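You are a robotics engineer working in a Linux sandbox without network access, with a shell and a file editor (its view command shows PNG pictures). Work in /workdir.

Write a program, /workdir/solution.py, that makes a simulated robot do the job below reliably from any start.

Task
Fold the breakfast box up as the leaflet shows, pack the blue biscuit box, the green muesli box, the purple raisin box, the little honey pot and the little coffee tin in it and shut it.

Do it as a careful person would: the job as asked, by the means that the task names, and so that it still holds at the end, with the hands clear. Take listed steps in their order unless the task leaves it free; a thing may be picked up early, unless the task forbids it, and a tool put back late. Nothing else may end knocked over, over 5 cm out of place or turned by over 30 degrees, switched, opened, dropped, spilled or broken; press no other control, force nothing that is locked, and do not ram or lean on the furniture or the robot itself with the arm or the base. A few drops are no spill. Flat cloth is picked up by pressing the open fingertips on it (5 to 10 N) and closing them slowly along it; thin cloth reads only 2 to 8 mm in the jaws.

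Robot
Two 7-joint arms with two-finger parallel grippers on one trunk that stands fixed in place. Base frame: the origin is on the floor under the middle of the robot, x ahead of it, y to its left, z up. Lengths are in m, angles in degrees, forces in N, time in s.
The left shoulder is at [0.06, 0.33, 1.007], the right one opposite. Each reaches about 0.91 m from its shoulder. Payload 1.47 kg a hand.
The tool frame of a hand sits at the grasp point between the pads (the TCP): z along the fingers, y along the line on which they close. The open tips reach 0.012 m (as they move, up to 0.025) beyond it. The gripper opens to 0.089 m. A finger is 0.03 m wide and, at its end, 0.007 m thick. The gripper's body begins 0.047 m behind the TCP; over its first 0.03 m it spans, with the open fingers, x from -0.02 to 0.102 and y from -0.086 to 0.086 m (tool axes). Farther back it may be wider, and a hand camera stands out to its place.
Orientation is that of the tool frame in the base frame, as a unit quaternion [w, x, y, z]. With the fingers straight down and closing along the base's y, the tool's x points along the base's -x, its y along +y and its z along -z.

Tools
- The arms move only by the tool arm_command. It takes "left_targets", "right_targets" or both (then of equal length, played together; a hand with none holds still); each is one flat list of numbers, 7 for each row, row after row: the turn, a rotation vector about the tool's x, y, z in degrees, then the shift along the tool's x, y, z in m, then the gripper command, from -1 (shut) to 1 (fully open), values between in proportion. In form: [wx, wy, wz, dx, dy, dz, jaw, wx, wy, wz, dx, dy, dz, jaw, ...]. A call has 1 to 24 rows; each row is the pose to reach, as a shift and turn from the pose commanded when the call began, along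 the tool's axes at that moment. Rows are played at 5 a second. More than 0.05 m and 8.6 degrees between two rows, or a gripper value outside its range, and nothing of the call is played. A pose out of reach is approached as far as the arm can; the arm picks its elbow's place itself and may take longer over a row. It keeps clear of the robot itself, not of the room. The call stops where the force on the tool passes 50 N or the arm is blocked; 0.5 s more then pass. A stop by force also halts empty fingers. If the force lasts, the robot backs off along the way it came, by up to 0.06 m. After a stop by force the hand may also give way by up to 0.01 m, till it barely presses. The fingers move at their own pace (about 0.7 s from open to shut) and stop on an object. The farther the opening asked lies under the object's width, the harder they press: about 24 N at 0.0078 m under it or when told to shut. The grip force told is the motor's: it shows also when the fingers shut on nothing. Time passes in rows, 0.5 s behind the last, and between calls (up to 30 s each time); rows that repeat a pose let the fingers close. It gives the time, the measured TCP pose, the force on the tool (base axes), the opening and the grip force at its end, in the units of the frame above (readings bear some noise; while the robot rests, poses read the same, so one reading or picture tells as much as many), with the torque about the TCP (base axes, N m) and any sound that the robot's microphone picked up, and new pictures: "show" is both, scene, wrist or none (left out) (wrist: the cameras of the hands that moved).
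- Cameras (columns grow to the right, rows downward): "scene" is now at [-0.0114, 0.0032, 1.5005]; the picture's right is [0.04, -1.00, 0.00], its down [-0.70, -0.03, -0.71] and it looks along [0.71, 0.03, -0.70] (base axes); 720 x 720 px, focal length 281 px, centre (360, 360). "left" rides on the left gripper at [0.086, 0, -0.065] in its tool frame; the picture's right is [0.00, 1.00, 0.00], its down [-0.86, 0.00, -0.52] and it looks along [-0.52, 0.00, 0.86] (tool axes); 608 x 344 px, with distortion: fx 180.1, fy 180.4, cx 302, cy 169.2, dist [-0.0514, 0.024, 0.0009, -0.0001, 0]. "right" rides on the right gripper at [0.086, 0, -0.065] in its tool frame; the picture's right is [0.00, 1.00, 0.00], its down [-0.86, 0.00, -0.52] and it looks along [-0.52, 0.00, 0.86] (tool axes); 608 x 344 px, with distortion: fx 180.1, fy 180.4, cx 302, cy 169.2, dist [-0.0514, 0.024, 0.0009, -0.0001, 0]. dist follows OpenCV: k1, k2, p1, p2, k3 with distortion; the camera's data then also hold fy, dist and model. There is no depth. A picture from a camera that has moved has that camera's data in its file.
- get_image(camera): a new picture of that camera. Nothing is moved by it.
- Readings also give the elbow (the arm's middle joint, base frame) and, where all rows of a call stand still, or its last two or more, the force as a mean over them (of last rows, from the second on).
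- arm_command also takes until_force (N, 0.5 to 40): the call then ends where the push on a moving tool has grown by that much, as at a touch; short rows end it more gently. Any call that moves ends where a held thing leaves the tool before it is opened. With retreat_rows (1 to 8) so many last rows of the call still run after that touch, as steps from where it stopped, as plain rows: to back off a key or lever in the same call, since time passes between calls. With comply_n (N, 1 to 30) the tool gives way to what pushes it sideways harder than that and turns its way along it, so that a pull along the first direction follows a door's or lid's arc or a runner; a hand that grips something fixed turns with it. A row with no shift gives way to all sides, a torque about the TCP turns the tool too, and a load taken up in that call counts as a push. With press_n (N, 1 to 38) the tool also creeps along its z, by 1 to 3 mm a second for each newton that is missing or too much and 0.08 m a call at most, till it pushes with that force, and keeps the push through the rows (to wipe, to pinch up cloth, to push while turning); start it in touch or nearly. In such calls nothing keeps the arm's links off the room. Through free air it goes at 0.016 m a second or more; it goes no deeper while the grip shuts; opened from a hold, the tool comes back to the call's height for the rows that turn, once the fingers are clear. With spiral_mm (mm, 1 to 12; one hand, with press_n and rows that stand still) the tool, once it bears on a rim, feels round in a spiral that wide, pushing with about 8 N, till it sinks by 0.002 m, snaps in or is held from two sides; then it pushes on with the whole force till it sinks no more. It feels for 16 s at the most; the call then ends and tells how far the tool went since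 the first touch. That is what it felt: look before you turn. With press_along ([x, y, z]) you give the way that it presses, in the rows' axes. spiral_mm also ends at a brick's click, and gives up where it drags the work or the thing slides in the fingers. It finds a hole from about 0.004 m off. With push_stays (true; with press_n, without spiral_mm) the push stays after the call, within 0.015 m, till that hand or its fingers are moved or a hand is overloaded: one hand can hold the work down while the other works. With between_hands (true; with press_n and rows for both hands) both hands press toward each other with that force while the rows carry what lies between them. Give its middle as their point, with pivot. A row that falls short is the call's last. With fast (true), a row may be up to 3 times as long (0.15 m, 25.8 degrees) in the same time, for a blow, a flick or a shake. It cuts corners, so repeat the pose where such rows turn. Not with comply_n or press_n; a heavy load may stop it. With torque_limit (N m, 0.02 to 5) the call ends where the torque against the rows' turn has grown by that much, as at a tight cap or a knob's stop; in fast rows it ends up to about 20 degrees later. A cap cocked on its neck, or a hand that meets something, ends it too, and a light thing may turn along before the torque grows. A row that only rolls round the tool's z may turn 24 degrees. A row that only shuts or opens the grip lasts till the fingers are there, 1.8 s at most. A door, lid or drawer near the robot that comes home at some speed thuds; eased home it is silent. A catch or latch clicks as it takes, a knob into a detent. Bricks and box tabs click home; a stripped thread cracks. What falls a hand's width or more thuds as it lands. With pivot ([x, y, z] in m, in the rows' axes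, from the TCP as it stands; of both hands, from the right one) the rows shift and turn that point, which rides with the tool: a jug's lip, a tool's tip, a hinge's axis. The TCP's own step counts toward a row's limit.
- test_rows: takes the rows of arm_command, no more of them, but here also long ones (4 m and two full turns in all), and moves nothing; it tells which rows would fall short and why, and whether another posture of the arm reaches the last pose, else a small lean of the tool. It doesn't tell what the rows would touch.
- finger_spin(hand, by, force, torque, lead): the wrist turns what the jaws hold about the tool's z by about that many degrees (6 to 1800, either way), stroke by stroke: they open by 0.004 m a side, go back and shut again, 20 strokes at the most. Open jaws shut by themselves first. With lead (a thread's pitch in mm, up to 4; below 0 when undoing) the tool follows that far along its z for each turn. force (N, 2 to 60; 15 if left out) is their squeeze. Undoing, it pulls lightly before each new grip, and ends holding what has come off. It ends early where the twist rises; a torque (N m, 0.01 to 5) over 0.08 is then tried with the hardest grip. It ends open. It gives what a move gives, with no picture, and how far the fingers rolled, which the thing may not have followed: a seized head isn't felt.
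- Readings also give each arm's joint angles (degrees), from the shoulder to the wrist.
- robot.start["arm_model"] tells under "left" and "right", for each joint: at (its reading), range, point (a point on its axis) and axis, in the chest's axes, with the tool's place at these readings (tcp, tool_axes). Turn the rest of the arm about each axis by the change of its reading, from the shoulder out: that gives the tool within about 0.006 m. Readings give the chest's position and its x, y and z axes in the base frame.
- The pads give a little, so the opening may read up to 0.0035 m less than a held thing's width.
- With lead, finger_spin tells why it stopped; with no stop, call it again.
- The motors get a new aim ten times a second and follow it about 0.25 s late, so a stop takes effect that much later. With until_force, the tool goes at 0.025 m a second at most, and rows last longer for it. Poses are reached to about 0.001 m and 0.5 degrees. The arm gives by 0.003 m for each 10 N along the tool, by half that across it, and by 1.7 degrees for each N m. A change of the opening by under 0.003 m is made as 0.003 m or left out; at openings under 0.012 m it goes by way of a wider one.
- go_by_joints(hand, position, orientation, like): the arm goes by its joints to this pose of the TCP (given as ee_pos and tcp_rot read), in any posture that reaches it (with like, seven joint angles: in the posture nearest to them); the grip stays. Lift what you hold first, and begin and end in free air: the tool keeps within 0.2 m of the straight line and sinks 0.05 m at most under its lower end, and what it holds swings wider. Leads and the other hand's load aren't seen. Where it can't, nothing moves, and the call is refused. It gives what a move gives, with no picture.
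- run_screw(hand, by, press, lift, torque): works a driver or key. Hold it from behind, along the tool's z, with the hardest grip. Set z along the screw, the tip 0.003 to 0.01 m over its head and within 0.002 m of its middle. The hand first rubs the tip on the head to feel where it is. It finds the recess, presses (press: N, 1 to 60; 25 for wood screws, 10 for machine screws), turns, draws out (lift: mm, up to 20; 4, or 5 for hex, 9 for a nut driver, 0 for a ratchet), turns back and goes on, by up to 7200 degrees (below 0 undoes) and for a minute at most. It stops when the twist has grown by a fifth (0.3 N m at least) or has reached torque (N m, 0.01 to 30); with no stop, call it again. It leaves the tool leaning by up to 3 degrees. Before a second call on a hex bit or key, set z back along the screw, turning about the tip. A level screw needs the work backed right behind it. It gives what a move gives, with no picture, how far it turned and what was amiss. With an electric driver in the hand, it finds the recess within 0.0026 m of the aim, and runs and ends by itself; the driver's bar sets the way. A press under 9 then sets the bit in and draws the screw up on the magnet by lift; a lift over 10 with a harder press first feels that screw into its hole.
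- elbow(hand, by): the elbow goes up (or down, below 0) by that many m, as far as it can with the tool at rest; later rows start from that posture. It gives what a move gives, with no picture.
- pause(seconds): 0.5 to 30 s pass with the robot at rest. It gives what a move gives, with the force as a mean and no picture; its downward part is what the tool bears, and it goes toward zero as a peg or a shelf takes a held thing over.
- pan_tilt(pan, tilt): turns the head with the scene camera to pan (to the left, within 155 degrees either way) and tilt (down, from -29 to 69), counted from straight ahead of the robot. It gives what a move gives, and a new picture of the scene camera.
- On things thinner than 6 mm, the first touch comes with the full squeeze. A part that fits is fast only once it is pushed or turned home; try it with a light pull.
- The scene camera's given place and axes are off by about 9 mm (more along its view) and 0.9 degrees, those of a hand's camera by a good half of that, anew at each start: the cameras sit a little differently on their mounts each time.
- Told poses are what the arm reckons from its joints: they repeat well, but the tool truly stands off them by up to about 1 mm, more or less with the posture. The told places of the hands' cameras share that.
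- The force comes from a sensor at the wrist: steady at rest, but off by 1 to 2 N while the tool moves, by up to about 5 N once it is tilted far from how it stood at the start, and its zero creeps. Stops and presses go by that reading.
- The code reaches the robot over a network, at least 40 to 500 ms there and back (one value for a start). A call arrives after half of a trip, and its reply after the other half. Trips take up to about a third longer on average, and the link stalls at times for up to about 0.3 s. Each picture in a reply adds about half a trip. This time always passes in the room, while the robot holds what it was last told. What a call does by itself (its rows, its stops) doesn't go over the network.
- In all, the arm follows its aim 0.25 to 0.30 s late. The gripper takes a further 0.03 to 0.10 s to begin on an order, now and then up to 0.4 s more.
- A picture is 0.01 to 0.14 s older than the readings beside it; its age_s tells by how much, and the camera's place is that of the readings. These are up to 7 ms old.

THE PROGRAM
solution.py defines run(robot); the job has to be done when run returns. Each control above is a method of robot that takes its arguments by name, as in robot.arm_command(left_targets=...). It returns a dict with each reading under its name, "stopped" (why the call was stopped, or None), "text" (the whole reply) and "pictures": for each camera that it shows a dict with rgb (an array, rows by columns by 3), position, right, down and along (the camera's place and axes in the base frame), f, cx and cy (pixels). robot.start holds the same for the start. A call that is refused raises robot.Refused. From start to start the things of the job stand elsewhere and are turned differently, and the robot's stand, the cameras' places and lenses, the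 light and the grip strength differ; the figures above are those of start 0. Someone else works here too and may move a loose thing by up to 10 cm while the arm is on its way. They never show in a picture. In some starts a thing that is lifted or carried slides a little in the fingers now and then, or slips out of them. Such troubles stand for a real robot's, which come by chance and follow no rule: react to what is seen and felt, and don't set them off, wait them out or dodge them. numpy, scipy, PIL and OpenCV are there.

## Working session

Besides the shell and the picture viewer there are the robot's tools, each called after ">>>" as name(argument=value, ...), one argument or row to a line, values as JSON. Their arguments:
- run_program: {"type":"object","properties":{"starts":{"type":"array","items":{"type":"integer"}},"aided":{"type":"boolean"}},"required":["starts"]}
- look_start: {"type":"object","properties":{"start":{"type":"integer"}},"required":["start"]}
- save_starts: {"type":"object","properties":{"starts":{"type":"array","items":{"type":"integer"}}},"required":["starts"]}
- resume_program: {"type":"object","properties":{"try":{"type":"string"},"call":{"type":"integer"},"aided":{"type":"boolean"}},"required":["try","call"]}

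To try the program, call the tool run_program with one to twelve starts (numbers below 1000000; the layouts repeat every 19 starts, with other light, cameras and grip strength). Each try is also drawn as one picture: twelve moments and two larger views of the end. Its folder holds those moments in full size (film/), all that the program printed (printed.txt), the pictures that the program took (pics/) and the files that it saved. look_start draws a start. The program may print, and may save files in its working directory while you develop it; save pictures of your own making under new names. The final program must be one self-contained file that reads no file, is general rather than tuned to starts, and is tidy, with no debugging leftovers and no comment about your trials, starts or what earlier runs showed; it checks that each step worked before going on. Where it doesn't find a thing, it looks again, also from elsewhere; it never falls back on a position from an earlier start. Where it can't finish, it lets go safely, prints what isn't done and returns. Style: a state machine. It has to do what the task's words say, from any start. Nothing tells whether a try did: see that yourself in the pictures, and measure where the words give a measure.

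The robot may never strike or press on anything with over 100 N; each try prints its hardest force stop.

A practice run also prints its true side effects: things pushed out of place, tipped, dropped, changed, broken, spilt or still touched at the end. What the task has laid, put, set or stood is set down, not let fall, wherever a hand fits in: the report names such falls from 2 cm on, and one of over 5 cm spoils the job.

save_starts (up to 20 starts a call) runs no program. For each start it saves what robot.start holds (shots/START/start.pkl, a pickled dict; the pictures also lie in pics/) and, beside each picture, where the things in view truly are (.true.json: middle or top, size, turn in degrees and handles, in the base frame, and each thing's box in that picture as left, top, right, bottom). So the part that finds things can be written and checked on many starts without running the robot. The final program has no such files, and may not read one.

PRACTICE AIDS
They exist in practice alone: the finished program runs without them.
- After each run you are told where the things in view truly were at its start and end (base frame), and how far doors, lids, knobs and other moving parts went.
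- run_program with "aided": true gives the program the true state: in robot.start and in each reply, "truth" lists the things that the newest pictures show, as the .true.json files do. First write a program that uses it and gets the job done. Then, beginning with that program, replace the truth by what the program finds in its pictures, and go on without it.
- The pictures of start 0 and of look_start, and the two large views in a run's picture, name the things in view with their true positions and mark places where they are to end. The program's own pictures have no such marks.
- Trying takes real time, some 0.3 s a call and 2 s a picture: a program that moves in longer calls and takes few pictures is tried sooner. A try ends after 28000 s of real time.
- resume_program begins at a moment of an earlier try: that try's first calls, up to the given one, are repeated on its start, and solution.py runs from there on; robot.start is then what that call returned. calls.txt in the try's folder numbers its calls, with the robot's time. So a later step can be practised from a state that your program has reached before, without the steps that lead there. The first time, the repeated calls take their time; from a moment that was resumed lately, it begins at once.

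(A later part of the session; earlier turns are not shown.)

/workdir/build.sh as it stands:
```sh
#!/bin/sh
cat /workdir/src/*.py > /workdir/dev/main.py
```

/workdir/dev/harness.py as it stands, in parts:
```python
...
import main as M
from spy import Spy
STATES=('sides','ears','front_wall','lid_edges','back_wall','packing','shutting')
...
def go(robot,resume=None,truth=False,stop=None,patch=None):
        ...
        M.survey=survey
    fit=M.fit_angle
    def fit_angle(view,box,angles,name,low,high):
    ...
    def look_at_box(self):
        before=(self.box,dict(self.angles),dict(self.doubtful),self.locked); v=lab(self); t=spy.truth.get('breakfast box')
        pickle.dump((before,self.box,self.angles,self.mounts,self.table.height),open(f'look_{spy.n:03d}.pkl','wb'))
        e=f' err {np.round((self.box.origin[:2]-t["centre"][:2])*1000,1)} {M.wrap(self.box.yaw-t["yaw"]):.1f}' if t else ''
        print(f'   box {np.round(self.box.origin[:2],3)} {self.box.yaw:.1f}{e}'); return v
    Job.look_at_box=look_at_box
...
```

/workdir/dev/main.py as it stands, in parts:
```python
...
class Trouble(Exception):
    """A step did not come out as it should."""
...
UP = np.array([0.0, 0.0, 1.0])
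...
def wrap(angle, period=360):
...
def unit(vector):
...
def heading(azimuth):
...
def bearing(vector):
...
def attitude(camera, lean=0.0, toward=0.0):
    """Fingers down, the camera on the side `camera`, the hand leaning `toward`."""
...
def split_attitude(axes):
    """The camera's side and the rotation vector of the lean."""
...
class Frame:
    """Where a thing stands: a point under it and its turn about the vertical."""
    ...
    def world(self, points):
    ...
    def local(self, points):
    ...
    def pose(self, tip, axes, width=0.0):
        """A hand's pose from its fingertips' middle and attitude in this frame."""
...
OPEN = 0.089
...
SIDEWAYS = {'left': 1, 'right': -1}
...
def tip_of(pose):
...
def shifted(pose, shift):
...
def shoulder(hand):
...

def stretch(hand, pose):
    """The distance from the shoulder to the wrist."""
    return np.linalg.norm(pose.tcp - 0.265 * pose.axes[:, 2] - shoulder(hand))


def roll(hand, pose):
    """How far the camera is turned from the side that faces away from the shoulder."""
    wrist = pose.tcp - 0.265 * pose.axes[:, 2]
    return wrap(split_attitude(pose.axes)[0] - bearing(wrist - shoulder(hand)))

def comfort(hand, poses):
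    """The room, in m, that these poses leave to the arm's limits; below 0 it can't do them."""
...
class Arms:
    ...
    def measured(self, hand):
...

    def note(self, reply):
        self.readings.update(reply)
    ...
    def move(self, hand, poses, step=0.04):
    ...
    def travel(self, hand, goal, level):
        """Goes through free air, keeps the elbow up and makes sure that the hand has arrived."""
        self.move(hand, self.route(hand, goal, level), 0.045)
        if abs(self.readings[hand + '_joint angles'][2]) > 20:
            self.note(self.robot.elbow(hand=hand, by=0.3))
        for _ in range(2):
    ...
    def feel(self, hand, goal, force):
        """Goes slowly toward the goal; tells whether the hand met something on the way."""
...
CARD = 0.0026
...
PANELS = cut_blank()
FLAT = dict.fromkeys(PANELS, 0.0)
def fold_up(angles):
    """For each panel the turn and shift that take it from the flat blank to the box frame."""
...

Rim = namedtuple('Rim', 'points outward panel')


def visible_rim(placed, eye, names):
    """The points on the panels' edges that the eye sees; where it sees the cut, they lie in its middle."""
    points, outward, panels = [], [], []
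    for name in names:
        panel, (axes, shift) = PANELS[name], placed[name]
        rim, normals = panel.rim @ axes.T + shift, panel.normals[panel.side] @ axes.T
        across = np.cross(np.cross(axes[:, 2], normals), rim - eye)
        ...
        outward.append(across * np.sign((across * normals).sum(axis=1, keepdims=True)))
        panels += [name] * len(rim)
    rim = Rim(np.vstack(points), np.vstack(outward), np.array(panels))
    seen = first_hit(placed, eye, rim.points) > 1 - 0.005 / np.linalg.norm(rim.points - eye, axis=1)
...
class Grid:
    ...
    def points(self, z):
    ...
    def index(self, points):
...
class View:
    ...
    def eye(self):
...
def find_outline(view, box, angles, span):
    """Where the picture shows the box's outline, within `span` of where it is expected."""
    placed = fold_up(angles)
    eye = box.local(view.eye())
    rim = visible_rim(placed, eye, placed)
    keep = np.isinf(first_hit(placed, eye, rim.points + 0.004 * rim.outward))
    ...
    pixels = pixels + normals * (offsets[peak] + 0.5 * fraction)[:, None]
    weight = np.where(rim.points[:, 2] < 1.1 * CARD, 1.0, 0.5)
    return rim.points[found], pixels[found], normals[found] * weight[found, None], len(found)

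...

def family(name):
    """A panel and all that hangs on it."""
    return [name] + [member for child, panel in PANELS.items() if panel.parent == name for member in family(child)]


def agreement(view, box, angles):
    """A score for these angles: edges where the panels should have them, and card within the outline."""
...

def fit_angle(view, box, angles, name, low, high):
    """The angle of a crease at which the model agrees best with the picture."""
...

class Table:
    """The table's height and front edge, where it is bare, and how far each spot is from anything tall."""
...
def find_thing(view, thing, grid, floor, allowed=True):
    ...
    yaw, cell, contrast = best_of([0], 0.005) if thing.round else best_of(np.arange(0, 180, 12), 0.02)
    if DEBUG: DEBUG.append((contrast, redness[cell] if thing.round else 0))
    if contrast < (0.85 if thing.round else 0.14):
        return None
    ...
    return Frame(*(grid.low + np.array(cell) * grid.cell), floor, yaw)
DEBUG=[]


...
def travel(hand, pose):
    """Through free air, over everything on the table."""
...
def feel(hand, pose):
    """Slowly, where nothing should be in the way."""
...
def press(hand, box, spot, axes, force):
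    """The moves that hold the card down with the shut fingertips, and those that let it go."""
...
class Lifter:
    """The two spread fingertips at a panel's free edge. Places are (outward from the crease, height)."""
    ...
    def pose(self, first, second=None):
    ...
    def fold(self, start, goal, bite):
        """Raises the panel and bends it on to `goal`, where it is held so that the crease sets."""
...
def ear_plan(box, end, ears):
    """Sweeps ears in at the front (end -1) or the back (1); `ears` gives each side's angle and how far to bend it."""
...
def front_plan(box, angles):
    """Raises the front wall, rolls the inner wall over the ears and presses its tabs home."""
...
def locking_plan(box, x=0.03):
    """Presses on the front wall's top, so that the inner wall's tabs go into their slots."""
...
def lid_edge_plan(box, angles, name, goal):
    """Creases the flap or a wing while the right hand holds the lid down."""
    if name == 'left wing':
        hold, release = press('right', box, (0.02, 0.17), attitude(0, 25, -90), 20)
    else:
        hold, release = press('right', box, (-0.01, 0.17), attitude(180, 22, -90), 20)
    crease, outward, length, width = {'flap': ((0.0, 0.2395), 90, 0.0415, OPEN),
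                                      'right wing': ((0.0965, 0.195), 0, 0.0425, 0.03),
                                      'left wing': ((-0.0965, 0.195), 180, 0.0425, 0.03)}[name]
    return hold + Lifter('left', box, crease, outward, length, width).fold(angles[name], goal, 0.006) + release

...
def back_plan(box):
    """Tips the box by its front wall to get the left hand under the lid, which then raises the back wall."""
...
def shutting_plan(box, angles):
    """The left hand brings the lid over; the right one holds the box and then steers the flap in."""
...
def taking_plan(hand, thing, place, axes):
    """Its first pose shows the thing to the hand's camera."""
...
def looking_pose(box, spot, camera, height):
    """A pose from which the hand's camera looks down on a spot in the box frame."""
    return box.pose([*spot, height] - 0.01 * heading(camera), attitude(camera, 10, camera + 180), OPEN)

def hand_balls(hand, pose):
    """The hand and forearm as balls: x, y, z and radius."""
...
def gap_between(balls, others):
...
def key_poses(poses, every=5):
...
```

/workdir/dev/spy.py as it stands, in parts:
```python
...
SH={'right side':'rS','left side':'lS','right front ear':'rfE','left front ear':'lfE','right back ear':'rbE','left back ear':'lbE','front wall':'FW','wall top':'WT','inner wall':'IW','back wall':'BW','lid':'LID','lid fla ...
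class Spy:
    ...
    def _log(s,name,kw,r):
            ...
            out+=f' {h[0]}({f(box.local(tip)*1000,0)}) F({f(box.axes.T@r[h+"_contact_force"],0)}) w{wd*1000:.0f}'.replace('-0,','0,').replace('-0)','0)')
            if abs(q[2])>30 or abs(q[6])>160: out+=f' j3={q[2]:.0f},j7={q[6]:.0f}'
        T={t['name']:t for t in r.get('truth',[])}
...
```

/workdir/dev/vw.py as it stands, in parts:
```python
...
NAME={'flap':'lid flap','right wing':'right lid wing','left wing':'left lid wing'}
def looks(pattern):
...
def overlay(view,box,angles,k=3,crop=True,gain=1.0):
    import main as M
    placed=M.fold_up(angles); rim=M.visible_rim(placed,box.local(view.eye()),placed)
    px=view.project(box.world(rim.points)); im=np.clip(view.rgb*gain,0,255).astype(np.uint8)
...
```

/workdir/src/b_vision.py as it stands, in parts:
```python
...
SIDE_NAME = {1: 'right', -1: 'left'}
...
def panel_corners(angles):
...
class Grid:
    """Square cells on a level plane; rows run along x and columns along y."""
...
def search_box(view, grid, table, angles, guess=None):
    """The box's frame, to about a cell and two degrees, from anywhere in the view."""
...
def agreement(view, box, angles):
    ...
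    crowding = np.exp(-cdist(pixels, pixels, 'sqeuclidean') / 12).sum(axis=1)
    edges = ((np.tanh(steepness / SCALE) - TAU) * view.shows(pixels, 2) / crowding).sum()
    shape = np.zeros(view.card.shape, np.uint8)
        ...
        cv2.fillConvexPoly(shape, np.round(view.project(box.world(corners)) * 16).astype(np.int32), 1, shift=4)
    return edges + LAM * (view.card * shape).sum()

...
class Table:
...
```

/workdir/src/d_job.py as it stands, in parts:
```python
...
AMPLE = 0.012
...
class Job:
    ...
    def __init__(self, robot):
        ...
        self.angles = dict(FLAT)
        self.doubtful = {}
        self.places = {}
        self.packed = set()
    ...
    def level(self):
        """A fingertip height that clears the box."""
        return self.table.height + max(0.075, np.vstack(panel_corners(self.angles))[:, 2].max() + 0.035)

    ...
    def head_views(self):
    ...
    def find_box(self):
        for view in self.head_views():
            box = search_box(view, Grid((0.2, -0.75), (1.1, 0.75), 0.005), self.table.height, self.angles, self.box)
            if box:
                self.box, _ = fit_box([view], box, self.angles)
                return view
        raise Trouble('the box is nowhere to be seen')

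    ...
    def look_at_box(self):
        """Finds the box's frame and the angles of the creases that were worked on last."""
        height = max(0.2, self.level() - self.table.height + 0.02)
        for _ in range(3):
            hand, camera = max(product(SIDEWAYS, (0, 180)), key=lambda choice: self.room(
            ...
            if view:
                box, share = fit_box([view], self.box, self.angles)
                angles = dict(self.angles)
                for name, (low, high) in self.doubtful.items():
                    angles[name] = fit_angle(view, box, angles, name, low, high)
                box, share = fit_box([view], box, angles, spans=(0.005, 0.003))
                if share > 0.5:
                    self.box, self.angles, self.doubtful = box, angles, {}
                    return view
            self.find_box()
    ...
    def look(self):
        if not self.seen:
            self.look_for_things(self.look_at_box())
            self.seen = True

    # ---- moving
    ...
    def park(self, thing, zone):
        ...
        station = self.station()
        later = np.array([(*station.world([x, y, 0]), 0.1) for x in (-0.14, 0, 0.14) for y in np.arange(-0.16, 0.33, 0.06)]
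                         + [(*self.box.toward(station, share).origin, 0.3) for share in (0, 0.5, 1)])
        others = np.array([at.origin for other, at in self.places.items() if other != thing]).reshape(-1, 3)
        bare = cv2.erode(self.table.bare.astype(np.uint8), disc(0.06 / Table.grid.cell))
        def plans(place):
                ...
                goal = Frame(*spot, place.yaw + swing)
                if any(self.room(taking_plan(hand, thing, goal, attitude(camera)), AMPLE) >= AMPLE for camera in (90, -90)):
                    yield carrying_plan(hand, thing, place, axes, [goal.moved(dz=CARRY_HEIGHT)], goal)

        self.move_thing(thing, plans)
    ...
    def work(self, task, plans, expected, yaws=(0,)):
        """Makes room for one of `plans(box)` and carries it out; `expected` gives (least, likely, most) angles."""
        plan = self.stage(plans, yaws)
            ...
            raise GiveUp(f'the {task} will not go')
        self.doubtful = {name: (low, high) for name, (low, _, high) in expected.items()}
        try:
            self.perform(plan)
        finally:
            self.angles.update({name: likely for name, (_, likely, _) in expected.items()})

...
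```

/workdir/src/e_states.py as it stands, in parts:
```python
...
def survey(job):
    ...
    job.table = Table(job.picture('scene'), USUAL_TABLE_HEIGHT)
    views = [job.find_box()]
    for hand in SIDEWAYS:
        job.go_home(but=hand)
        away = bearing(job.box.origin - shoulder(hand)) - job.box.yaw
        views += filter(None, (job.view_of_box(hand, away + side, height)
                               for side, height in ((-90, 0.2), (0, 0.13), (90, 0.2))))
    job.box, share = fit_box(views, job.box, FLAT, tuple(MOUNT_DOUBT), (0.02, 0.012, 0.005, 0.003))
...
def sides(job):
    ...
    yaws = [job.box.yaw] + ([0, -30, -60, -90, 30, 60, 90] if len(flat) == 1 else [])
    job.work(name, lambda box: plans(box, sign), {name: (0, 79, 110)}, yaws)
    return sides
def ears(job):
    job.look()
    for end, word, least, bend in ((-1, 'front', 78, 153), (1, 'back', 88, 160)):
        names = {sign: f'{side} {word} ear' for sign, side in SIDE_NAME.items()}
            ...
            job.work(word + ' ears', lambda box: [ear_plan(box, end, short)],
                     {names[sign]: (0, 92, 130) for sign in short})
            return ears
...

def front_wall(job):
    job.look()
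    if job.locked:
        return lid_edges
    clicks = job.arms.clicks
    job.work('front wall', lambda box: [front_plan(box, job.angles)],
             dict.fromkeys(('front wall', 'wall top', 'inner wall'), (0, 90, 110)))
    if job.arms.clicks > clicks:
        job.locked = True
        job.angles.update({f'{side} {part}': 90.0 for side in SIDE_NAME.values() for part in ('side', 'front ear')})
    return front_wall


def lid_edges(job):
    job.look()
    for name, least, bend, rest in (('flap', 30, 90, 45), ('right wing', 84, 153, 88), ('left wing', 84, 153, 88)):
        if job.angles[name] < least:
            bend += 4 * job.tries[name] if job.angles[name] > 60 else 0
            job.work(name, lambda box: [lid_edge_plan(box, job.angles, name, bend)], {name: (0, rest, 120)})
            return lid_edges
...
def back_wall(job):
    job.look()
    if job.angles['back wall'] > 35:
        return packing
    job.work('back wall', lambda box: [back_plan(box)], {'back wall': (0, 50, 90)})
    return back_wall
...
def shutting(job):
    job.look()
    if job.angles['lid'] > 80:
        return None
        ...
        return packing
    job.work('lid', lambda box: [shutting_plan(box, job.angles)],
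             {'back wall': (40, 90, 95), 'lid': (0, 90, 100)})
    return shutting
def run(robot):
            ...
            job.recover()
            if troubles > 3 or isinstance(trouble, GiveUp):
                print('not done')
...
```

View /workdir/v/a.png

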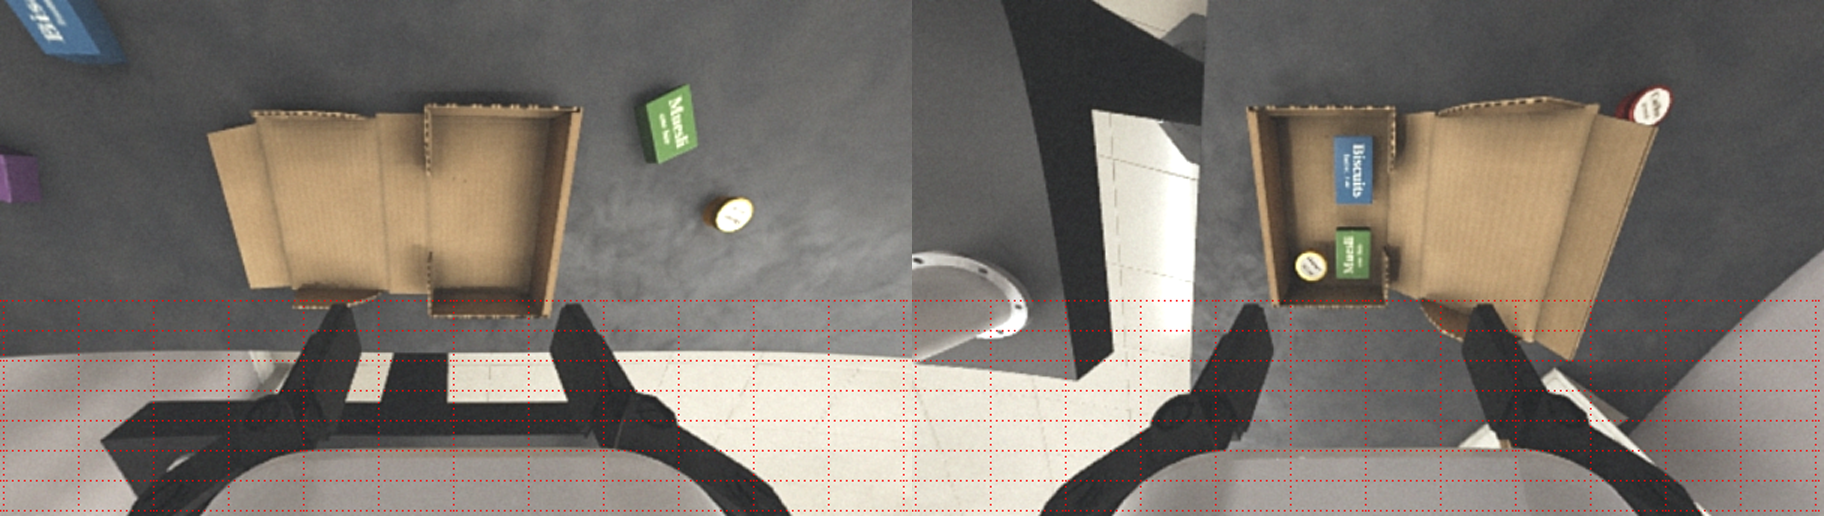

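```bash
cd /workdir/runs; for d in 033_* 034_*; do echo $d $(stat -c '%y' $d/log.txt $d/film.png 2>/dev/null| cut -c12-19) $(tail -1 $d/log.txt | cut -c1-80) $(ls -t $d/view_* | tail -1 | xargs stat -c %y | cut -c12-19); done; nproc; free -g | head -2; cat 034_start9/printed.txt | head; sed -n 1,30p 034_start9/log.txt | cut -c1-170
```

```text
033_start0 13:41:03 00:00:00 28 travel r(300,-420,220) F(0,0,0) w89 13:39:54
033_start10 13:41:03 00:00:00 28 travel r(300,-419,220) F(0,0,0) w89 j3=141,j7=16 13:39:55
033_start13 13:40:58 00:00:00 28 travel r(300,-419,220) F(0,0,0) w89 13:39:55
033_start18 13:40:54 00:00:00 28 travel r(300,-420,220) F(0,0,0) w89 13:39:53
033_start5 13:41:35 00:00:00 28 travel r(300,-420,220) F(0,0,0) w89 13:40:25
033_start7 13:41:30 00:00:00 28 travel r(300,-421,220) F(0,0,0) w89 j3=139,j7=18 13:40:26
034_start9 14:40:17 00:00:00 end t=1289 real=2003 cpu=49 14:07:07
2
               total        used        free      shared  buff/cache   available
Mem:               3           0           3           0           0           3
  1 survey>take_posture l(300,420,220) F(0,0,0) w89 box(500,-82,1;-84,0)
  2 survey>take_posture r(300,-420,220) F(0,0,0) w89
  3 survey pic:scene
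  4 survey pic:scene
  5 find_box>head_views pic:scene
  6 view_of_box>travel l(-7,47,199) F(-1,0,0) w89 box(3,-1,1;-0,0)
  7 view_of_box>travel l(-7,47,199) F(-1,0,0) w89  ## left hand out of reach, approached as far as the arm can: row 1
  8 survey>view_of_box pic:left
  9 view_of_box>travel l(-8,34,130) F(0,0,0) w89
 10 survey>view_of_box pic:left
 11 view_of_box>travel l(6,33,200) F(0,0,0) w89
 12 survey>view_of_box pic:left
 13 go_home>travel l(-518,-146,219) F(0,0,0) w89 j3=-37,j7=12
 14 go_home>travel l(-518,-146,219) F(0,0,0) w89  ## left hand out of reach, approached as far as the arm can: row 1
 15 view_of_box>travel r(-9,36,200) F(0,0,0) w89 j3=50,j7=110
 16 view_of_box>travel r(-10,36,200) F(0,0,0) w89 j3=40,j7=107  ## right hand out of reach, approached as far as the arm can: row 1
 17 survey>view_of_box pic:right
 18 view_of_box>travel r(4,31,130) F(0,0,0) w89 j3=55,j7=15
 19 view_of_box>travel r(4,31,130) F(0,0,0) w89 j3=43,j7=10  ## right hand out of reach, approached as far as the arm can: row 1
 20 survey>view_of_box pic:right
 21 view_of_box>travel r(9,44,200) F(0,0,0) w89 j3=60,j7=-84
 22 view_of_box>travel r(9,44,200) F(0,0,0) w89 j3=39,j7=-92  ## right hand out of reach, approached as far as the arm can: row 1
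 23 survey>view_of_box pic:right
== sides at 23 t=49 real=66 cpu=2
 24 view_of_box>travel r(10,40,200) F(0,0,0) w89 j3=36,j7=-72 box(-1,1,1;0,0)
 25 view_of_box>travel r(10,40,200) F(0,0,0) w89 j3=36,j7=-72  ## right hand out of reach, approached as far as the arm can: row 1
 26 look_at_box>view_of_box pic:right
   box [ 0.499 -0.083] -84.0 err [-1.3 -1.4] -0.0
 27 go_home>travel r(314,-233,220) F(0,0,0) w89
 28 look_for_things>head_views pic:scene
```

```bash
cd /workdir && python3 - <<'E'
def edit(p,*pairs):
    s=open(p).read()
    for a,b in pairs:
        assert s.count(a)==1,(p,a,s.count(a)); s=s.replace(a,b)
    open(p,'w').write(s)
open('dev/ed.py','w').write('''def edit(p,*pairs):
    p='/workdir/'+p; s=open(p).read()
    for a,b in pairs:
        assert s.count(a)==1,(p,a,s.count(a)); s=s.replace(a,b)
    open(p,'w').write(s)
def between(p,a,b,new):
    p='/workdir/'+p; s=open(p).read(); assert s.count(a)==1,(a,s.count(a)); i=s.index(a); j=s.index(b,i+1) if b else len(s)
    open(p,'w').write(s[:i]+new+s[j:])
''')
import sys; sys.path.insert(0,'dev'); sys.dont_write_bytecode=True
from ed import *
edit('src/a_base.py',
('''        if abs(self.readings[hand + '_joint angles'][2]) > 20:
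''','''        if self.elbow_lean(hand) > 25:
'''),
('''    def note(self, reply):''','''    def elbow_lean(self, hand):
        """How far the elbow is swung aside from its highest place."""
        along = unit(wrist_of(self.measured(hand)) - shoulder(hand))
        bend, highest = (unit(np.cross(along, way)) for way in (self.readings[hand + '_elbow'] - shoulder(hand), UP))
        return np.degrees(np.arccos(np.clip(bend @ highest, -1, 1)))

    def note(self, reply):'''),
('''def stretch(hand, pose):
    """The distance from the shoulder to the wrist."""
    return np.linalg.norm(pose.tcp - 0.265 * pose.axes[:, 2] - shoulder(hand))
''','''def wrist_of(pose):
    return pose.tcp - 0.265 * pose.axes[:, 2]


def stretch(hand, pose):
    return np.linalg.norm(wrist_of(pose) - shoulder(hand))
'''),
('''    wrist = pose.tcp - 0.265 * pose.axes[:, 2]
    return wrap(split_attitude(pose.axes)[0] - bearing(wrist - shoulder(hand)))''','''    return wrap(split_attitude(pose.axes)[0] - bearing(wrist_of(pose) - shoulder(hand)))'''))
between('src/b_vision.py','def fit_angle(','class Table:','''def fit_angles(view, box, before, likely):
    """The angles of all creases, after work that should have taken some of them from `before` to `likely`."""
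    def score(trial):
        return agreement(view, box, trial) + sum(abs(trial[name] - likely[name]) < 10 for name in likely)

    angles = max(({**before, **{name: before[name] + share * (goal - before[name]) for name, goal in likely.items()}}
                  for share in np.linspace(0, 1, 11)), key=score)
    for name in likely:
        angles = max(({**angles, name: angle} for angle in np.arange(0, likely[name] + 30, 3)), key=score)
        angles = max(({**angles, name: angles[name] + step} for step in (-2, -1, 0, 1, 2)), key=score)
    return angles
SCALE=0.15; TAU=0.3; LAM=0.02


''')
edit('src/b_vision.py',
('''def family(name):
    """A panel and all that hangs on it."""
    return [name] + [member for child, panel in PANELS.items() if panel.parent == name for member in family(child)]


''',''),
('''    weight = np.where(rim.points[:, 2] < 1.1 * CARD, 1.0, 0.5)
    return rim.points[found], pixels[found], normals[found] * weight[found, None], len(found)''','''    weight = np.interp(rim.points[:, 2], [CARD, 0.01, 0.055, 0.08], [1.0, 0.5, 0.5, 0.2])
    return rim.points[found], pixels[found], normals[found] * weight[found, None], len(found)'''),
('''Rim = namedtuple('Rim', 'points outward panel')''','''Rim = namedtuple('Rim', 'points outward')'''),
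('''def visible_rim(placed, eye, names):''','''def visible_rim(placed, eye):'''),
('''    points, outward, panels = [], [], []
    for name in names:
        panel, (axes, shift) = PANELS[name], placed[name]
''','''    points, outward = [], []
    for panel, (axes, shift) in zip(PANELS.values(), placed.values()):
'''),
('''        panels += [name] * len(rim)
    rim = Rim(np.vstack(points), np.vstack(outward), np.array(panels))''','''    rim = Rim(np.vstack(points), np.vstack(outward))'''),
('rim = visible_rim(placed, eye, placed)','rim = visible_rim(placed, eye)'),
('''    placed = fold_up(angles)
    rim = visible_rim(placed, box.local(view.eye()), placed)''','''    rim = visible_rim(fold_up(angles), box.local(view.eye()))'''),
('''    if DEBUG: DEBUG.append((contrast, redness[cell] if thing.round else 0))
''',''),('DEBUG=[]\n',''))
edit('dev/vw.py',('box.local(view.eye()),placed)','box.local(view.eye()))'))
edit('src/c_plans.py',
('''box.pose([*spot, height] - 0.01 * heading(camera), attitude(camera, 10, camera + 180), OPEN)''','''box.pose([*spot, height] - 0.045 * heading(camera), attitude(camera, 12, camera + 180), OPEN)'''))
E
sed -n '/^def fit_box/,/^def agreement/p' src/b_vision.py | grep share; cd dev; ../build.sh; cat > t_gap2.py <<'E'
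import sys,time,json; sys.path.insert(0,'/workdir/dev'); sys.dont_write_bytecode=True
from main import *
def gaps(plan):
    last={}; g=np.inf; c=np.inf; r=0
    for m in plan:
        for h,ps in m.paths.items(): c=min(c,comfort(h,ps))
        for i in range(max(map(len,m.paths.values()))):
            for h,ps in m.paths.items(): last[h]=hand_balls(h,ps[i])
            if len(last)==2: g=min(g,gap_between(last['left'],last['right']))
    return round(g,3),round(c,3)
b=Frame(0.52,-0.1,0.74,0)
for name,(crease,outward,length,width) in {'flap': ((0.0, 0.2395), 90, 0.0415, OPEN),'right wing': ((0.0965, 0.195), 0, 0.0425, 0.03),'left wing': ((-0.0965, 0.195), 180, 0.0425, 0.03)}.items():
  for spot,att in (((0.02,0.17),(0,25,-90)),((-0.01,0.17),(180,22,-90)),((-0.01,0.17),(150,22,-90)),((-0.01,0.17),(-90,22,-90)),((-0.01,0.17),(-120,22,-110)),((-0.01,0.17),(0,25,-90))):
    hold,release=press('right',b,spot,attitude(*att),20)
    print(name,spot,att,gaps(hold+Lifter('left',b,crease,outward,length,width).fold(0,90 if name=='flap' else 153,0.006)+release),round(roll('right',hold[-1].paths['right'][0])))
E
python3 t_gap2.py; grep -E "j7=-?1[5-9][0-9]" ../runs/034_start9/log.txt | cut -c1-150 | head
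```

```text
    Gives the box's frame and the share of the outline that is borne out.
    share = 0.0
        share = (np.abs(misses(values)) < 1.2).sum() / sum(edge[-1] for edge in edges)
    return box, share
flap (0.02, 0.17) (0, 25, -90) (np.float64(0.051), np.float64(0.098)) -30
flap (-0.01, 0.17) (180, 22, -90) (np.float64(0.045), np.float64(0.026)) 147
flap (-0.01, 0.17) (150, 22, -90) (np.float64(0.02), np.float64(0.086)) 117
flap (-0.01, 0.17) (-90, 22, -90) (np.float64(0.044), np.float64(0.074)) -123
flap (-0.01, 0.17) (-120, 22, -110) (np.float64(0.044), np.float64(0.008)) -156
flap (-0.01, 0.17) (0, 25, -90) (np.float64(0.051), np.float64(0.098)) -32
right wing (0.02, 0.17) (0, 25, -90) (np.float64(-0.032), np.float64(0.034)) -30
right wing (-0.01, 0.17) (180, 22, -90) (np.float64(0.034), np.float64(0.026)) 147
right wing (-0.01, 0.17) (150, 22, -90) (np.float64(0.034), np.float64(0.034)) 117
right wing (-0.01, 0.17) (-90, 22, -90) (np.float64(0.033), np.float64(0.034)) -123
right wing (-0.01, 0.17) (-120, 22, -110) (np.float64(0.044), np.float64(0.008)) -156
right wing (-0.01, 0.17) (0, 25, -90) (np.float64(-0.022), np.float64(0.034)) -32
left wing (0.02, 0.17) (0, 25, -90) (np.float64(0.037), np.float64(0.004)) -30
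left wing (-0.01, 0.17) (180, 22, -90) (np.float64(-0.037), np.float64(0.004)) 147
left wing (-0.01, 0.17) (150, 22, -90) (np.float64(-0.038), np.float64(0.004)) 117
left wing (-0.01, 0.17) (-90, 22, -90) (np.float64(0.009), np.float64(0.004)) -123
left wing (-0.01, 0.17) (-120, 22, -110) (np.float64(-0.006), np.float64(0.004)) -156
left wing (-0.01, 0.17) (0, 25, -90) (np.float64(0.012), np.float64(0.004)) -32
 58 sides>work l(-90,0,28) F(-5,0,3) w89 j3=32,j7=150 lbE=-2 lfE=-2 lS=136
 59 work>pause l(-90,0,28) F(-4,0,3) w89 j3=32,j7=150 r(33,0,8) F(2,-2,21) w0 lbE=-4 lfE=-4
196 work>travel r(-10,169,75) F(1,0,0) w0 j3=-20,j7=-174
197 work>feel r(-10,169,9) F(1,0,0) w0 j3=-1,j7=-175
198 lid_edges>work r(-11,169,3) F(-1,-1,18) w0 j3=5,j7=-175
205 lid_edges>work r(-9,170,9) F(1,0,0) w0 j3=14,j7=-166
206 lid_edges>work r(-9,169,74) F(1,0,0) w0 j3=13,j7=-162
216 work>travel r(-10,169,74) F(1,0,0) w0 j3=-18,j7=-174
217 work>feel r(-9,170,10) F(1,0,0) w0 j3=1,j7=-176
218 lid_edges>work r(-10,169,3) F(-1,-1,19) w0 j3=6,j7=-175
```

```bash
cd /workdir; sed -n '/== lid_edges at 1/,/== back_wall/p' runs/034_start9/log.txt | grep -v "go_home" | grep -v "pic:" | cut -c1-150 | awk 'NR<22 || NR>48'
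```

```text
== lid_edges at 178 t=532 real=1053 cpu=18
179 move_thing>travel l(89,334,100) F(0,0,0) w54 j3=141,j7=-35
180 move_thing>travel l(89,334,101) F(0,0,0) w54 j3=157,j7=-30  ## left hand out of reach, approached as far as the arm can: row 1
182 move_thing>travel l(92,334,101) F(0,0,0) w54 j3=150,j7=-24
183 move_thing>travel l(92,334,101) F(0,0,0) w54 j3=150,j7=-24  ## left hand out of reach, approached as far as the arm can: row 1
184 move_thing>feel l(93,334,11) F(0,0,0) w54 j3=148,j7=-32
185 park>move_thing l(92,334,8) F(0,0,0) w35 j3=148,j7=-32 raisin(90,335,9;155,0)
186 park>move_thing l(82,460,36) F(0,0,0) w35 j3=142,j7=-45 raisin(80,460,37;155,0)
187 move_thing>feel l(82,460,8) F(0,0,1) w35 j3=142,j7=-49 raisin(80,460,9;155,0)  ## stopped in row 9 (left hand): touch
188 park>move_thing l(81,460,88) F(0,0,0) w41 j3=135,j7=-43
== lid_edges at 188 t=558 real=1084 cpu=18
191 view_of_box>travel r(-10,39,199) F(0,0,0) w89
   box [ 0.492 -0.101] 0.3 err [ 0.6 -1.9] 0.3
195 work>travel r(-23,131,95) F(1,0,0) w0
196 work>travel r(-10,169,75) F(1,0,0) w0 j3=-20,j7=-174
197 work>feel r(-10,169,9) F(1,0,0) w0 j3=-1,j7=-175
198 lid_edges>work r(-11,169,3) F(-1,-1,18) w0 j3=5,j7=-175
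199 work>travel l(-2,306,70) F(0,0,0) w88 j3=146,j7=105
200 work>travel l(-2,306,70) F(0,0,0) w88 j3=146,j7=105  ## left hand out of reach, approached as far as the arm can: row 1
201 work>feel l(-2,306,6) F(0,0,0) w88 j3=152,j7=98
202 lid_edges>work l(1,298,2) F(2,6,-2) w88 j3=150,j7=89 box(0,-0,2;-0,0) FL=9
   angle right wing: 88 true 90.2
   box [ 0.494 -0.102] 1.0 err [ 2.  -1.6] 0.0
238 bring_box>travel r(-35,-35,74) F(0,0,0) w40 box(-38,30,2;1,0)
239 bring_box>feel r(-35,-35,30) F(0,0,0) w40
240 stage>bring_box r(-34,-35,28) F(0,-1,4) w10
241 stage>bring_box r(0,-63,28) F(-1,-1,4) w10 box(-2,-0,1;0,0)
242 stage>bring_box r(0,-64,98) F(0,0,0) w34
== lid_edges at 242 t=720 real=1310 cpu=25
243 view_of_box>travel r(-10,40,200) F(0,0,0) w89
   box [ 0.53  -0.131] 0.4 err [ 1.7 -1.2] 0.4
247 work>travel r(20,169,75) F(1,0,0) w0
248 work>feel r(20,169,10) F(1,0,0) w0
249 lid_edges>work r(20,168,3) F(0,0,17) w0
250 work>travel l(-164,192,71) F(0,0,0) w30 j3=85,j7=-113
251 work>travel l(-164,192,70) F(0,0,0) w30 j3=86,j7=-113
252 work>travel l(-164,192,70) F(0,0,0) w30 j3=77,j7=-122  ## left hand out of reach, approached as far as the arm can: row 1
253 work>feel l(-164,192,7) F(0,0,0) w30 j3=55,j7=-103
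254 lid_edges>work l(-155,198,2) F(-6,1,-1) w30 j3=60,j7=-125 lW=5
255 lid_edges>work l(-155,198,2) F(-6,2,-1) w30 j3=58,j7=-122 lW=7
256 lid_edges>work l(-113,194,30) F(-3,0,2) w30 j3=58,j7=-120 lW=88
257 lid_edges>work l(-86,195,17) F(-2,-1,3) w30 j3=53,j7=-120 lW=150
258 work>pause l(-86,195,17) F(-1,-1,3) w30 j3=53,j7=-120 r(22,168,3) F(3,1,16) w0
259 lid_edges>work l(-147,195,80) F(0,1,0) w30 j3=80,j7=-132 lW=89
260 lid_edges>work r(20,169,9) F(1,0,0) w0
261 lid_edges>work r(20,169,74) F(1,0,-1) w0
== lid_edges at 261 t=782 real=1389 cpu=27
265 view_of_box>travel r(-9,40,200) F(0,0,0) w89
   angle left wing: 88 true 89.2
   box [ 0.53  -0.132] 0.3 err [ 1.9 -1.7] 0.3
== back_wall at 269 t=798 real=1409 cpu=29
```

```bash
cd /workdir/dev; python3 - <<'E'
import sys; sys.dont_write_bytecode=True
from ed import *
edit('src/c_plans.py',('''    if name == 'left wing':
        hold, release = press('right', box, (0.02, 0.17), attitude(0, 25, -90), 20)
    else:
        hold, release = press('right', box, (-0.01, 0.17), attitude(180, 22, -90), 20)
    crease, outward, length, width = {'flap': ((0.0, 0.2395), 90, 0.0415, OPEN),
                                      'right wing': ((0.0965, 0.195), 0, 0.0425, 0.03),
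                                      'left wing': ((-0.0965, 0.195), 180, 0.0425, 0.03)}[name]
''','''    crease, outward, length, width, spot, holding = {
        'flap': ((0.0, 0.2395), 90, 0.0415, OPEN, (0.0, 0.17), attitude(0, 22, -90)),
        'right wing': ((0.0965, 0.195), 0, 0.0425, 0.03, (-0.01, 0.17), attitude(150, 22, -90)),
        'left wing': ((-0.0965, 0.195), 180, 0.0425, 0.03, (0.02, 0.17), attitude(0, 25, -90))}[name]
    hold, release = press('right', box, spot, holding, 20)
'''))
E
../build.sh; cat > t_st.py <<'E'
import sys,time,json; sys.path.insert(0,'/workdir/dev'); sys.dont_write_bytecode=True
from main import *
A=dict(FLAT)
def c(plan): return round(1000*min(comfort(h,key_poses(ps)) for m in plan for h,ps in m.paths.items()))
for x in (0.49,0.52,0.55,0.58):
  for y in (-0.07,-0.1,-0.13,-0.16):
    b=Frame(x,y,0.74,0)
    print(x,y,[c(p) for p in (ear_plan(b,-1,{1:(0,153),-1:(0,153)}),ear_plan(b,1,{1:(0,160),-1:(0,160)}),front_plan(b,A),*[lid_edge_plan(b,A,n,153) for n in ('flap','right wing','left wing')],back_plan(b),shutting_plan(b,{'back wall':45}))])
E
python3 t_st.py
```

```text
0.49 -0.07 [77, 46, 42, 97, 76, 14, 226, 170]
0.49 -0.1 [80, 37, 38, 90, 66, 21, 238, 153]
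0.49 -0.13 [74, 22, 34, 83, 55, 28, 248, 134]
0.49 -0.16 [68, 5, 30, 77, 42, 34, 239, 115]
0.52 -0.07 [78, 26, 47, 99, 48, 8, 200, 146]
0.52 -0.1 [83, 12, 43, 93, 38, 15, 210, 129]
0.52 -0.13 [77, -3, 39, 87, 27, 22, 220, 112]
0.52 -0.16 [72, -20, 35, 81, 15, 28, 211, 93]
0.55 -0.07 [49, 0, 52, 101, 20, 3, 172, 121]
0.55 -0.1 [57, -14, 47, 95, 10, 10, 183, 105]
0.55 -0.13 [63, -29, 43, 89, 0, 17, 191, 88]
0.55 -0.16 [67, -44, 40, 84, -12, 23, 183, 70]
0.58 -0.07 [21, -27, 56, 94, -9, -1, 145, 96]
0.58 -0.1 [28, -40, 52, 98, -18, 6, 155, 81]
0.58 -0.13 [33, -55, 48, 92, -28, 12, 163, 64]
0.58 -0.16 [38, -70, 44, 87, -39, 18, 155, 47]
```

```bash
cd /workdir/dev; python3 - <<'E'
import sys; sys.dont_write_bytecode=True
from ed import *
edit('src/b_vision.py',('''    return angles
SCALE=0.15; TAU=0.3; LAM=0.02
''','''    return {name: float(angle) if angle > 7 else 0.0 for name, angle in angles.items()}
'''),('np.tanh(steepness / SCALE) - TAU','np.tanh(steepness / 0.15) - 0.3'),('edges + LAM *','edges + 0.02 *'))
edit('src/d_job.py',
('''        self.doubtful = {}
        self.places''','''        self.expected = {}
        self.places'''),
('''        return self.table.height + max(0.075, np.vstack(panel_corners(self.angles))[:, 2].max() + 0.035)''',
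'''        corners = np.vstack(panel_corners(self.angles) + panel_corners({**self.angles, **self.expected}))
        return self.table.height + max(0.075, corners[:, 2].max() + 0.035)'''),
('''        for view in self.head_views():
            box = search_box(view, Grid((0.2, -0.75), (1.1, 0.75), 0.005), self.table.height, self.angles, self.box)
            if box:
                self.box, _ = fit_box([view], box, self.angles)
                return view
''','''        grid = Grid((0.2, -0.75), (1.1, 0.75), 0.005)
        for view in self.head_views():
            for angles in ({**self.angles, **self.expected}, self.angles):
                box = search_box(view, grid, self.table.height, angles, self.box)
                if box:
                    self.box, _ = fit_box([view], box, angles)
                    return view
'''),
('''        height = max(0.2, self.level() - self.table.height + 0.02)
''','''        height = max(0.21, self.level() - self.table.height + 0.02)
        sprung = ['back wall'] if self.locked else ['right side', 'left side']
        likely = {**{name: self.angles[name] for name in sprung}, **self.expected}
'''),
('''                box, share = fit_box([view], self.box, self.angles)
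                angles = dict(self.angles)
                for name, (low, high) in self.doubtful.items():
                    angles[name] = fit_angle(view, box, angles, name, low, high)
                box, share = fit_box([view], box, angles, spans=(0.005, 0.003))
                if share > 0.5:
                    self.box, self.angles, self.doubtful = box, angles, {}
''','''                box, _ = max((fit_box([view], self.box, {**self.angles, **change}) for change in (likely, {})),
                             key=lambda fit: fit[1])
                angles = fit_angles(view, box, self.angles, likely)
                box, share = fit_box([view], box, angles, spans=(0.005, 0.003))
                if share > 0.55:
                    self.box, self.angles, self.expected = box, angles, {}
'''),
('''            self.look_for_things(self.look_at_box())
            self.seen = True
''','''            view = self.look_at_box()
            if not self.is_shut():
                self.look_for_things(view)
            self.seen = True

    def is_shut(self):
        return self.angles['back wall'] > 78 and self.angles['lid'] > 80

    def feel_table(self):
        """The table's height, by a touch on the middle of the blank."""
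        plans = ([travel(hand, self.box.pose([0.0, 0.0, 0.05], attitude(camera)))]
                 for hand, camera in product(SIDEWAYS, (0, 90, -90, 180)))
        plan = best_plan(plans, self.room)
        if not plan:
            raise Trouble('no hand gets at the blank')
        (hand, (above,)), = plan[0].paths.items()
        self.perform(plan)
        if not self.arms.feel(hand, shifted(above, -0.09 * UP), 3):
            raise Trouble('the table is not where it seemed to be')
        height = tip_of(self.arms.measured(hand)._replace(width=0.0))[2] - CARD
        self.arms.move(hand, [above], 0.02)
        return height
'''),
('''`expected` gives (least, likely, most) angles."""''','''`expected` gives the angles that it should leave."""'''),
('''        self.doubtful = {name: (low, high) for name, (low, _, high) in expected.items()}
''',''),
('''            self.angles.update({name: likely for name, (_, likely, _) in expected.items()})''','''            self.expected = expected'''),
('''        later = np.array([(*station.world([x, y, 0]), 0.1) for x in (-0.14, 0, 0.14) for y in np.arange(-0.16, 0.33, 0.06)]
''','''        later = np.array([(*station.world([x, y, 0]), 0.1) for x in (-0.14, 0, 0.14)
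                          for y in np.arange(-0.16, 0.33, 0.06)]
'''),
('''                if any(self.room(taking_plan(hand, thing, goal, attitude(camera)), AMPLE) >= AMPLE for camera in (90, -90)):
''','''                if any(self.room(taking_plan(hand, thing, goal, attitude(camera)), AMPLE) >= AMPLE
                       for camera in (90, -90)):
'''))
edit('src/e_states.py',
('''    views = [job.find_box()]
''','''    views = [job.find_box()]
    job.table = Table(views[0], job.feel_table())
    job.box, _ = fit_box(views, Frame(*job.box.origin[:2], job.table.height, job.box.yaw), FLAT, spans=(0.03, 0.012))
'''),
('((-90, 0.2), (0, 0.13), (90, 0.2))','((-90, 0.21), (0, 0.13), (90, 0.21))'),
('{name: (0, 79, 110)}','{name: 81}'),
("((-1, 'front', 78, 153), (1, 'back', 88, 160))","((-1, 'front', 72, 153), (1, 'back', 78, 162))"),
('{names[sign]: (0, 92, 130) for sign in short}','{names[sign]: 86 for sign in short}'),
('''    clicks = job.arms.clicks
    job.work('front wall', lambda box: [front_plan(box, job.angles)],
             dict.fromkeys(('front wall', 'wall top', 'inner wall'), (0, 90, 110)))
    if job.arms.clicks > clicks:
        job.locked = True
        job.angles.update({f'{side} {part}': 90.0 for side in SIDE_NAME.values() for part in ('side', 'front ear')})
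    return front_wall
''','''    job.work('front wall', lambda box: [front_plan(box, job.angles)], FRONT_LOCKED)
    return front_wall
'''),
('''    if job.locked:
        return lid_edges
''','''    if job.angles['front wall'] > 80 and job.angles['wall top'] + job.angles['inner wall'] > 140:
        if job.arms.clicks or job.tries['lock'] >= 2:
            job.locked = True
            job.angles.update(FRONT_LOCKED)
            return lid_edges
        job.work('lock', lambda box: [locking_plan(box, -0.03 if job.tries['lock'] else 0.03)], FRONT_LOCKED)
        return front_wall
'''),
('''def front_wall(job):''','''FRONT_LOCKED = dict.fromkeys(('right side', 'left side', 'front wall', 'wall top', 'inner wall',
                              'right front ear', 'left front ear'), 90.0)


def front_wall(job):'''),
("(('flap', 30, 90, 45), ('right wing', 84, 153, 88), ('left wing', 84, 153, 88))","(('flap', 22, 90, 45), ('right wing', 80, 153, 89), ('left wing', 80, 153, 89))"),
('{name: (0, rest, 120)}','{name: rest}'),
("{'back wall': (0, 50, 90)}","{'back wall': 44}"),("job.angles['back wall'] > 35","job.angles['back wall'] > 33"),
('''    if job.angles['lid'] > 80:''','''    if job.is_shut():'''),
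('''[shutting_plan(box, job.angles)],
             {'back wall': (40, 90, 95), 'lid': (0, 90, 100)})''','''[shutting_plan(box, job.angles)], {'back wall': 88, 'lid': 92, 'flap': 88})'''),
('troubles > 3','troubles > 6'))
between('dev/harness.py','    fit=M.fit_angle','    lab=Job','')
edit('dev/harness.py',
('dict(self.doubtful)','dict(self.expected)'),
('''        print(f'   box {np.round(self.box.origin[:2],3)} {self.box.yaw:.1f}{e}'); return v''',
'''        ta={n:spy.truth.get('breakfast box '+NAME.get(n,n),{}).get('now') for n in M.PANELS}
        e+=''.join(f' {SH[NAME.get(n,n)]}={self.angles[n]:.0f}/{a:.0f}' for n,a in ta.items() if a is not None and (n in before[2] or abs(a-self.angles[n])>4))
        print(f'   box {np.round(self.box.origin[:2],3)} {self.box.yaw:.1f}{e}'); return v
    ft=Job.feel_table
    def feel_table(self):
        h=ft(self); print(f'   table {h:.4f}'); return h
    Job.feel_table=feel_table'''),
('from spy import Spy','from spy import Spy,SH'))
edit('dev/spy.py',('''            if abs(q[2])>30 or abs(q[6])>160: out+=f' j3={q[2]:.0f},j7={q[6]:.0f}\'''','''            if abs(q[6])>160: out+=f' j7={q[6]:.0f}'
            if name=='elbow': out+=f' ELBOW {s.job.arms.elbow_lean(h):.0f}\''''))
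E
../build.sh; cat > t_a.py <<'E'
import sys,time; sys.dont_write_bytecode=True
from vw import *; import main as M; from main import *; from spy import SH
for kv in sys.argv[2:]: exec('M.'+kv)
prev=None
LIKELY={'side':81,'ear':86,'wing':89,'flap':45,'top':90,'wall':90,'lid':92}
for l in looks(sys.argv[1]):
    v=l['view']; ta=l['tangles']; out=''
    if l['before'][2]:
      likely={n:(a if np.isscalar(a) else 44 if n=='back wall' and len(l['before'][2])==1 else LIKELY[n.split()[-1]]) for n,a in l['before'][2].items()}
      if 'front wall' in likely: likely=FRONT_LOCKED
      for tag,ll,b0 in (('',l,l['before'][0]),('   was',prev,prev['box'])):
        before=prev['tangles']; lk={**{n:before[n] for n in (['back wall'] if l['before'][3] and 'front wall' not in likely else ['right side','left side'])},**likely}
        box,_=max((fit_box([ll['view']],b0,{**before,**c}) for c in (lk,{})),key=lambda f:f[1])
        an=fit_angles(ll['view'],box,before,lk); box,share=fit_box([ll['view']],box,an,spans=(0.005,0.003))
        out+=f"{tag or l['file'][-16:-4]} {np.round((box.origin-ll['tbox'].origin)[:2]*1000,1)} {share:.2f} "+' '.join(f"{SH[NAME.get(n,n)]}={an[n]:.0f}/{ll['tangles'][n]:.0f}" for n in lk)
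      print(out)
    prev=l
E
time python3 t_a.py 034_start9
```

```text
rt9/look_046 [-1.2 -1.8] 0.90 rS=81/81 lS=0/0   was [-1.3 -1.4] 0.91 rS=72/0 lS=0/0
rt9/look_067 [-1.3 -0.8] 0.89 rS=86/80 lS=80/81   was [-1.2 -1.8] 0.90 rS=85/81 lS=0/0
rt9/look_100 [-1.5 -2. ] 0.85 rS=78/79 lS=81/80 rfE=85/84 lfE=85/83   was [-1.3 -2.1] 0.87 rS=80/81 lS=87/80 rfE=0/-1 lfE=0/-1
rt9/look_123 [-0.5 -1.4] 0.84 rS=76/77 lS=81/77 rbE=83/88 lbE=85/89   was [-1.5 -2. ] 0.85 rS=78/79 lS=83/80 rbE=0/-1 lbE=0/-1
rt9/look_140 [-0.4 -1.5] 0.84 rS=74/74 lS=82/77 rbE=87/91   was [-0.5 -1.4] 0.84 rS=76/77 lS=80/77 rbE=83/88
rt9/look_176 [-0.6 -1.8] 0.92 rS=89/89 lS=98/90 FW=90/89 WT=87/91 IW=89/88 rfE=98/90 lfE=93/90   was [-0.6 -1.5] 0.81 rS=73/74 lS=82/77 FW=0/-0 WT=0/-0 IW=0/0 rfE=85/84 lfE=84/83
rt9/look_211 [-0.1 -1.3] 0.89 BW=0/-0 FL=43/46   was [-0.3 -1.6] 0.90 BW=0/-0 FL=0/-0
rt9/look_234 [ 0.1 -1.4] 0.90 BW=0/-0 rW=88/90   was [-0.2 -1.2] 0.89 BW=0/-0 rW=0/0
rt9/look_266 [ 0.2 -1.4] 0.87 BW=0/-0 lW=90/89   was [ 0.1 -1.1] 0.89 BW=0/0 lW=11/0
rt9/look_287 [ 0.5 -1.7] 0.85 BW=42/44   was [ 0.2 -1.4] 0.88 BW=0/-0
rt9/look_430 [-5.3  0.4] 0.93 BW=88/87 LID=92/92   was [ 0.  -0.9] 0.85 BW=41/42 LID=0/0
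real	0m27.343s
user	0m25.921s
sys	0m0.660s
```

```bash
cd /workdir; ./stub.sh ""; cat solution.py
```

```text
import sys; sys.path.insert(0,'/workdir/dev'); sys.dont_write_bytecode=True
import harness
def run(robot): harness.go(robot,)
```

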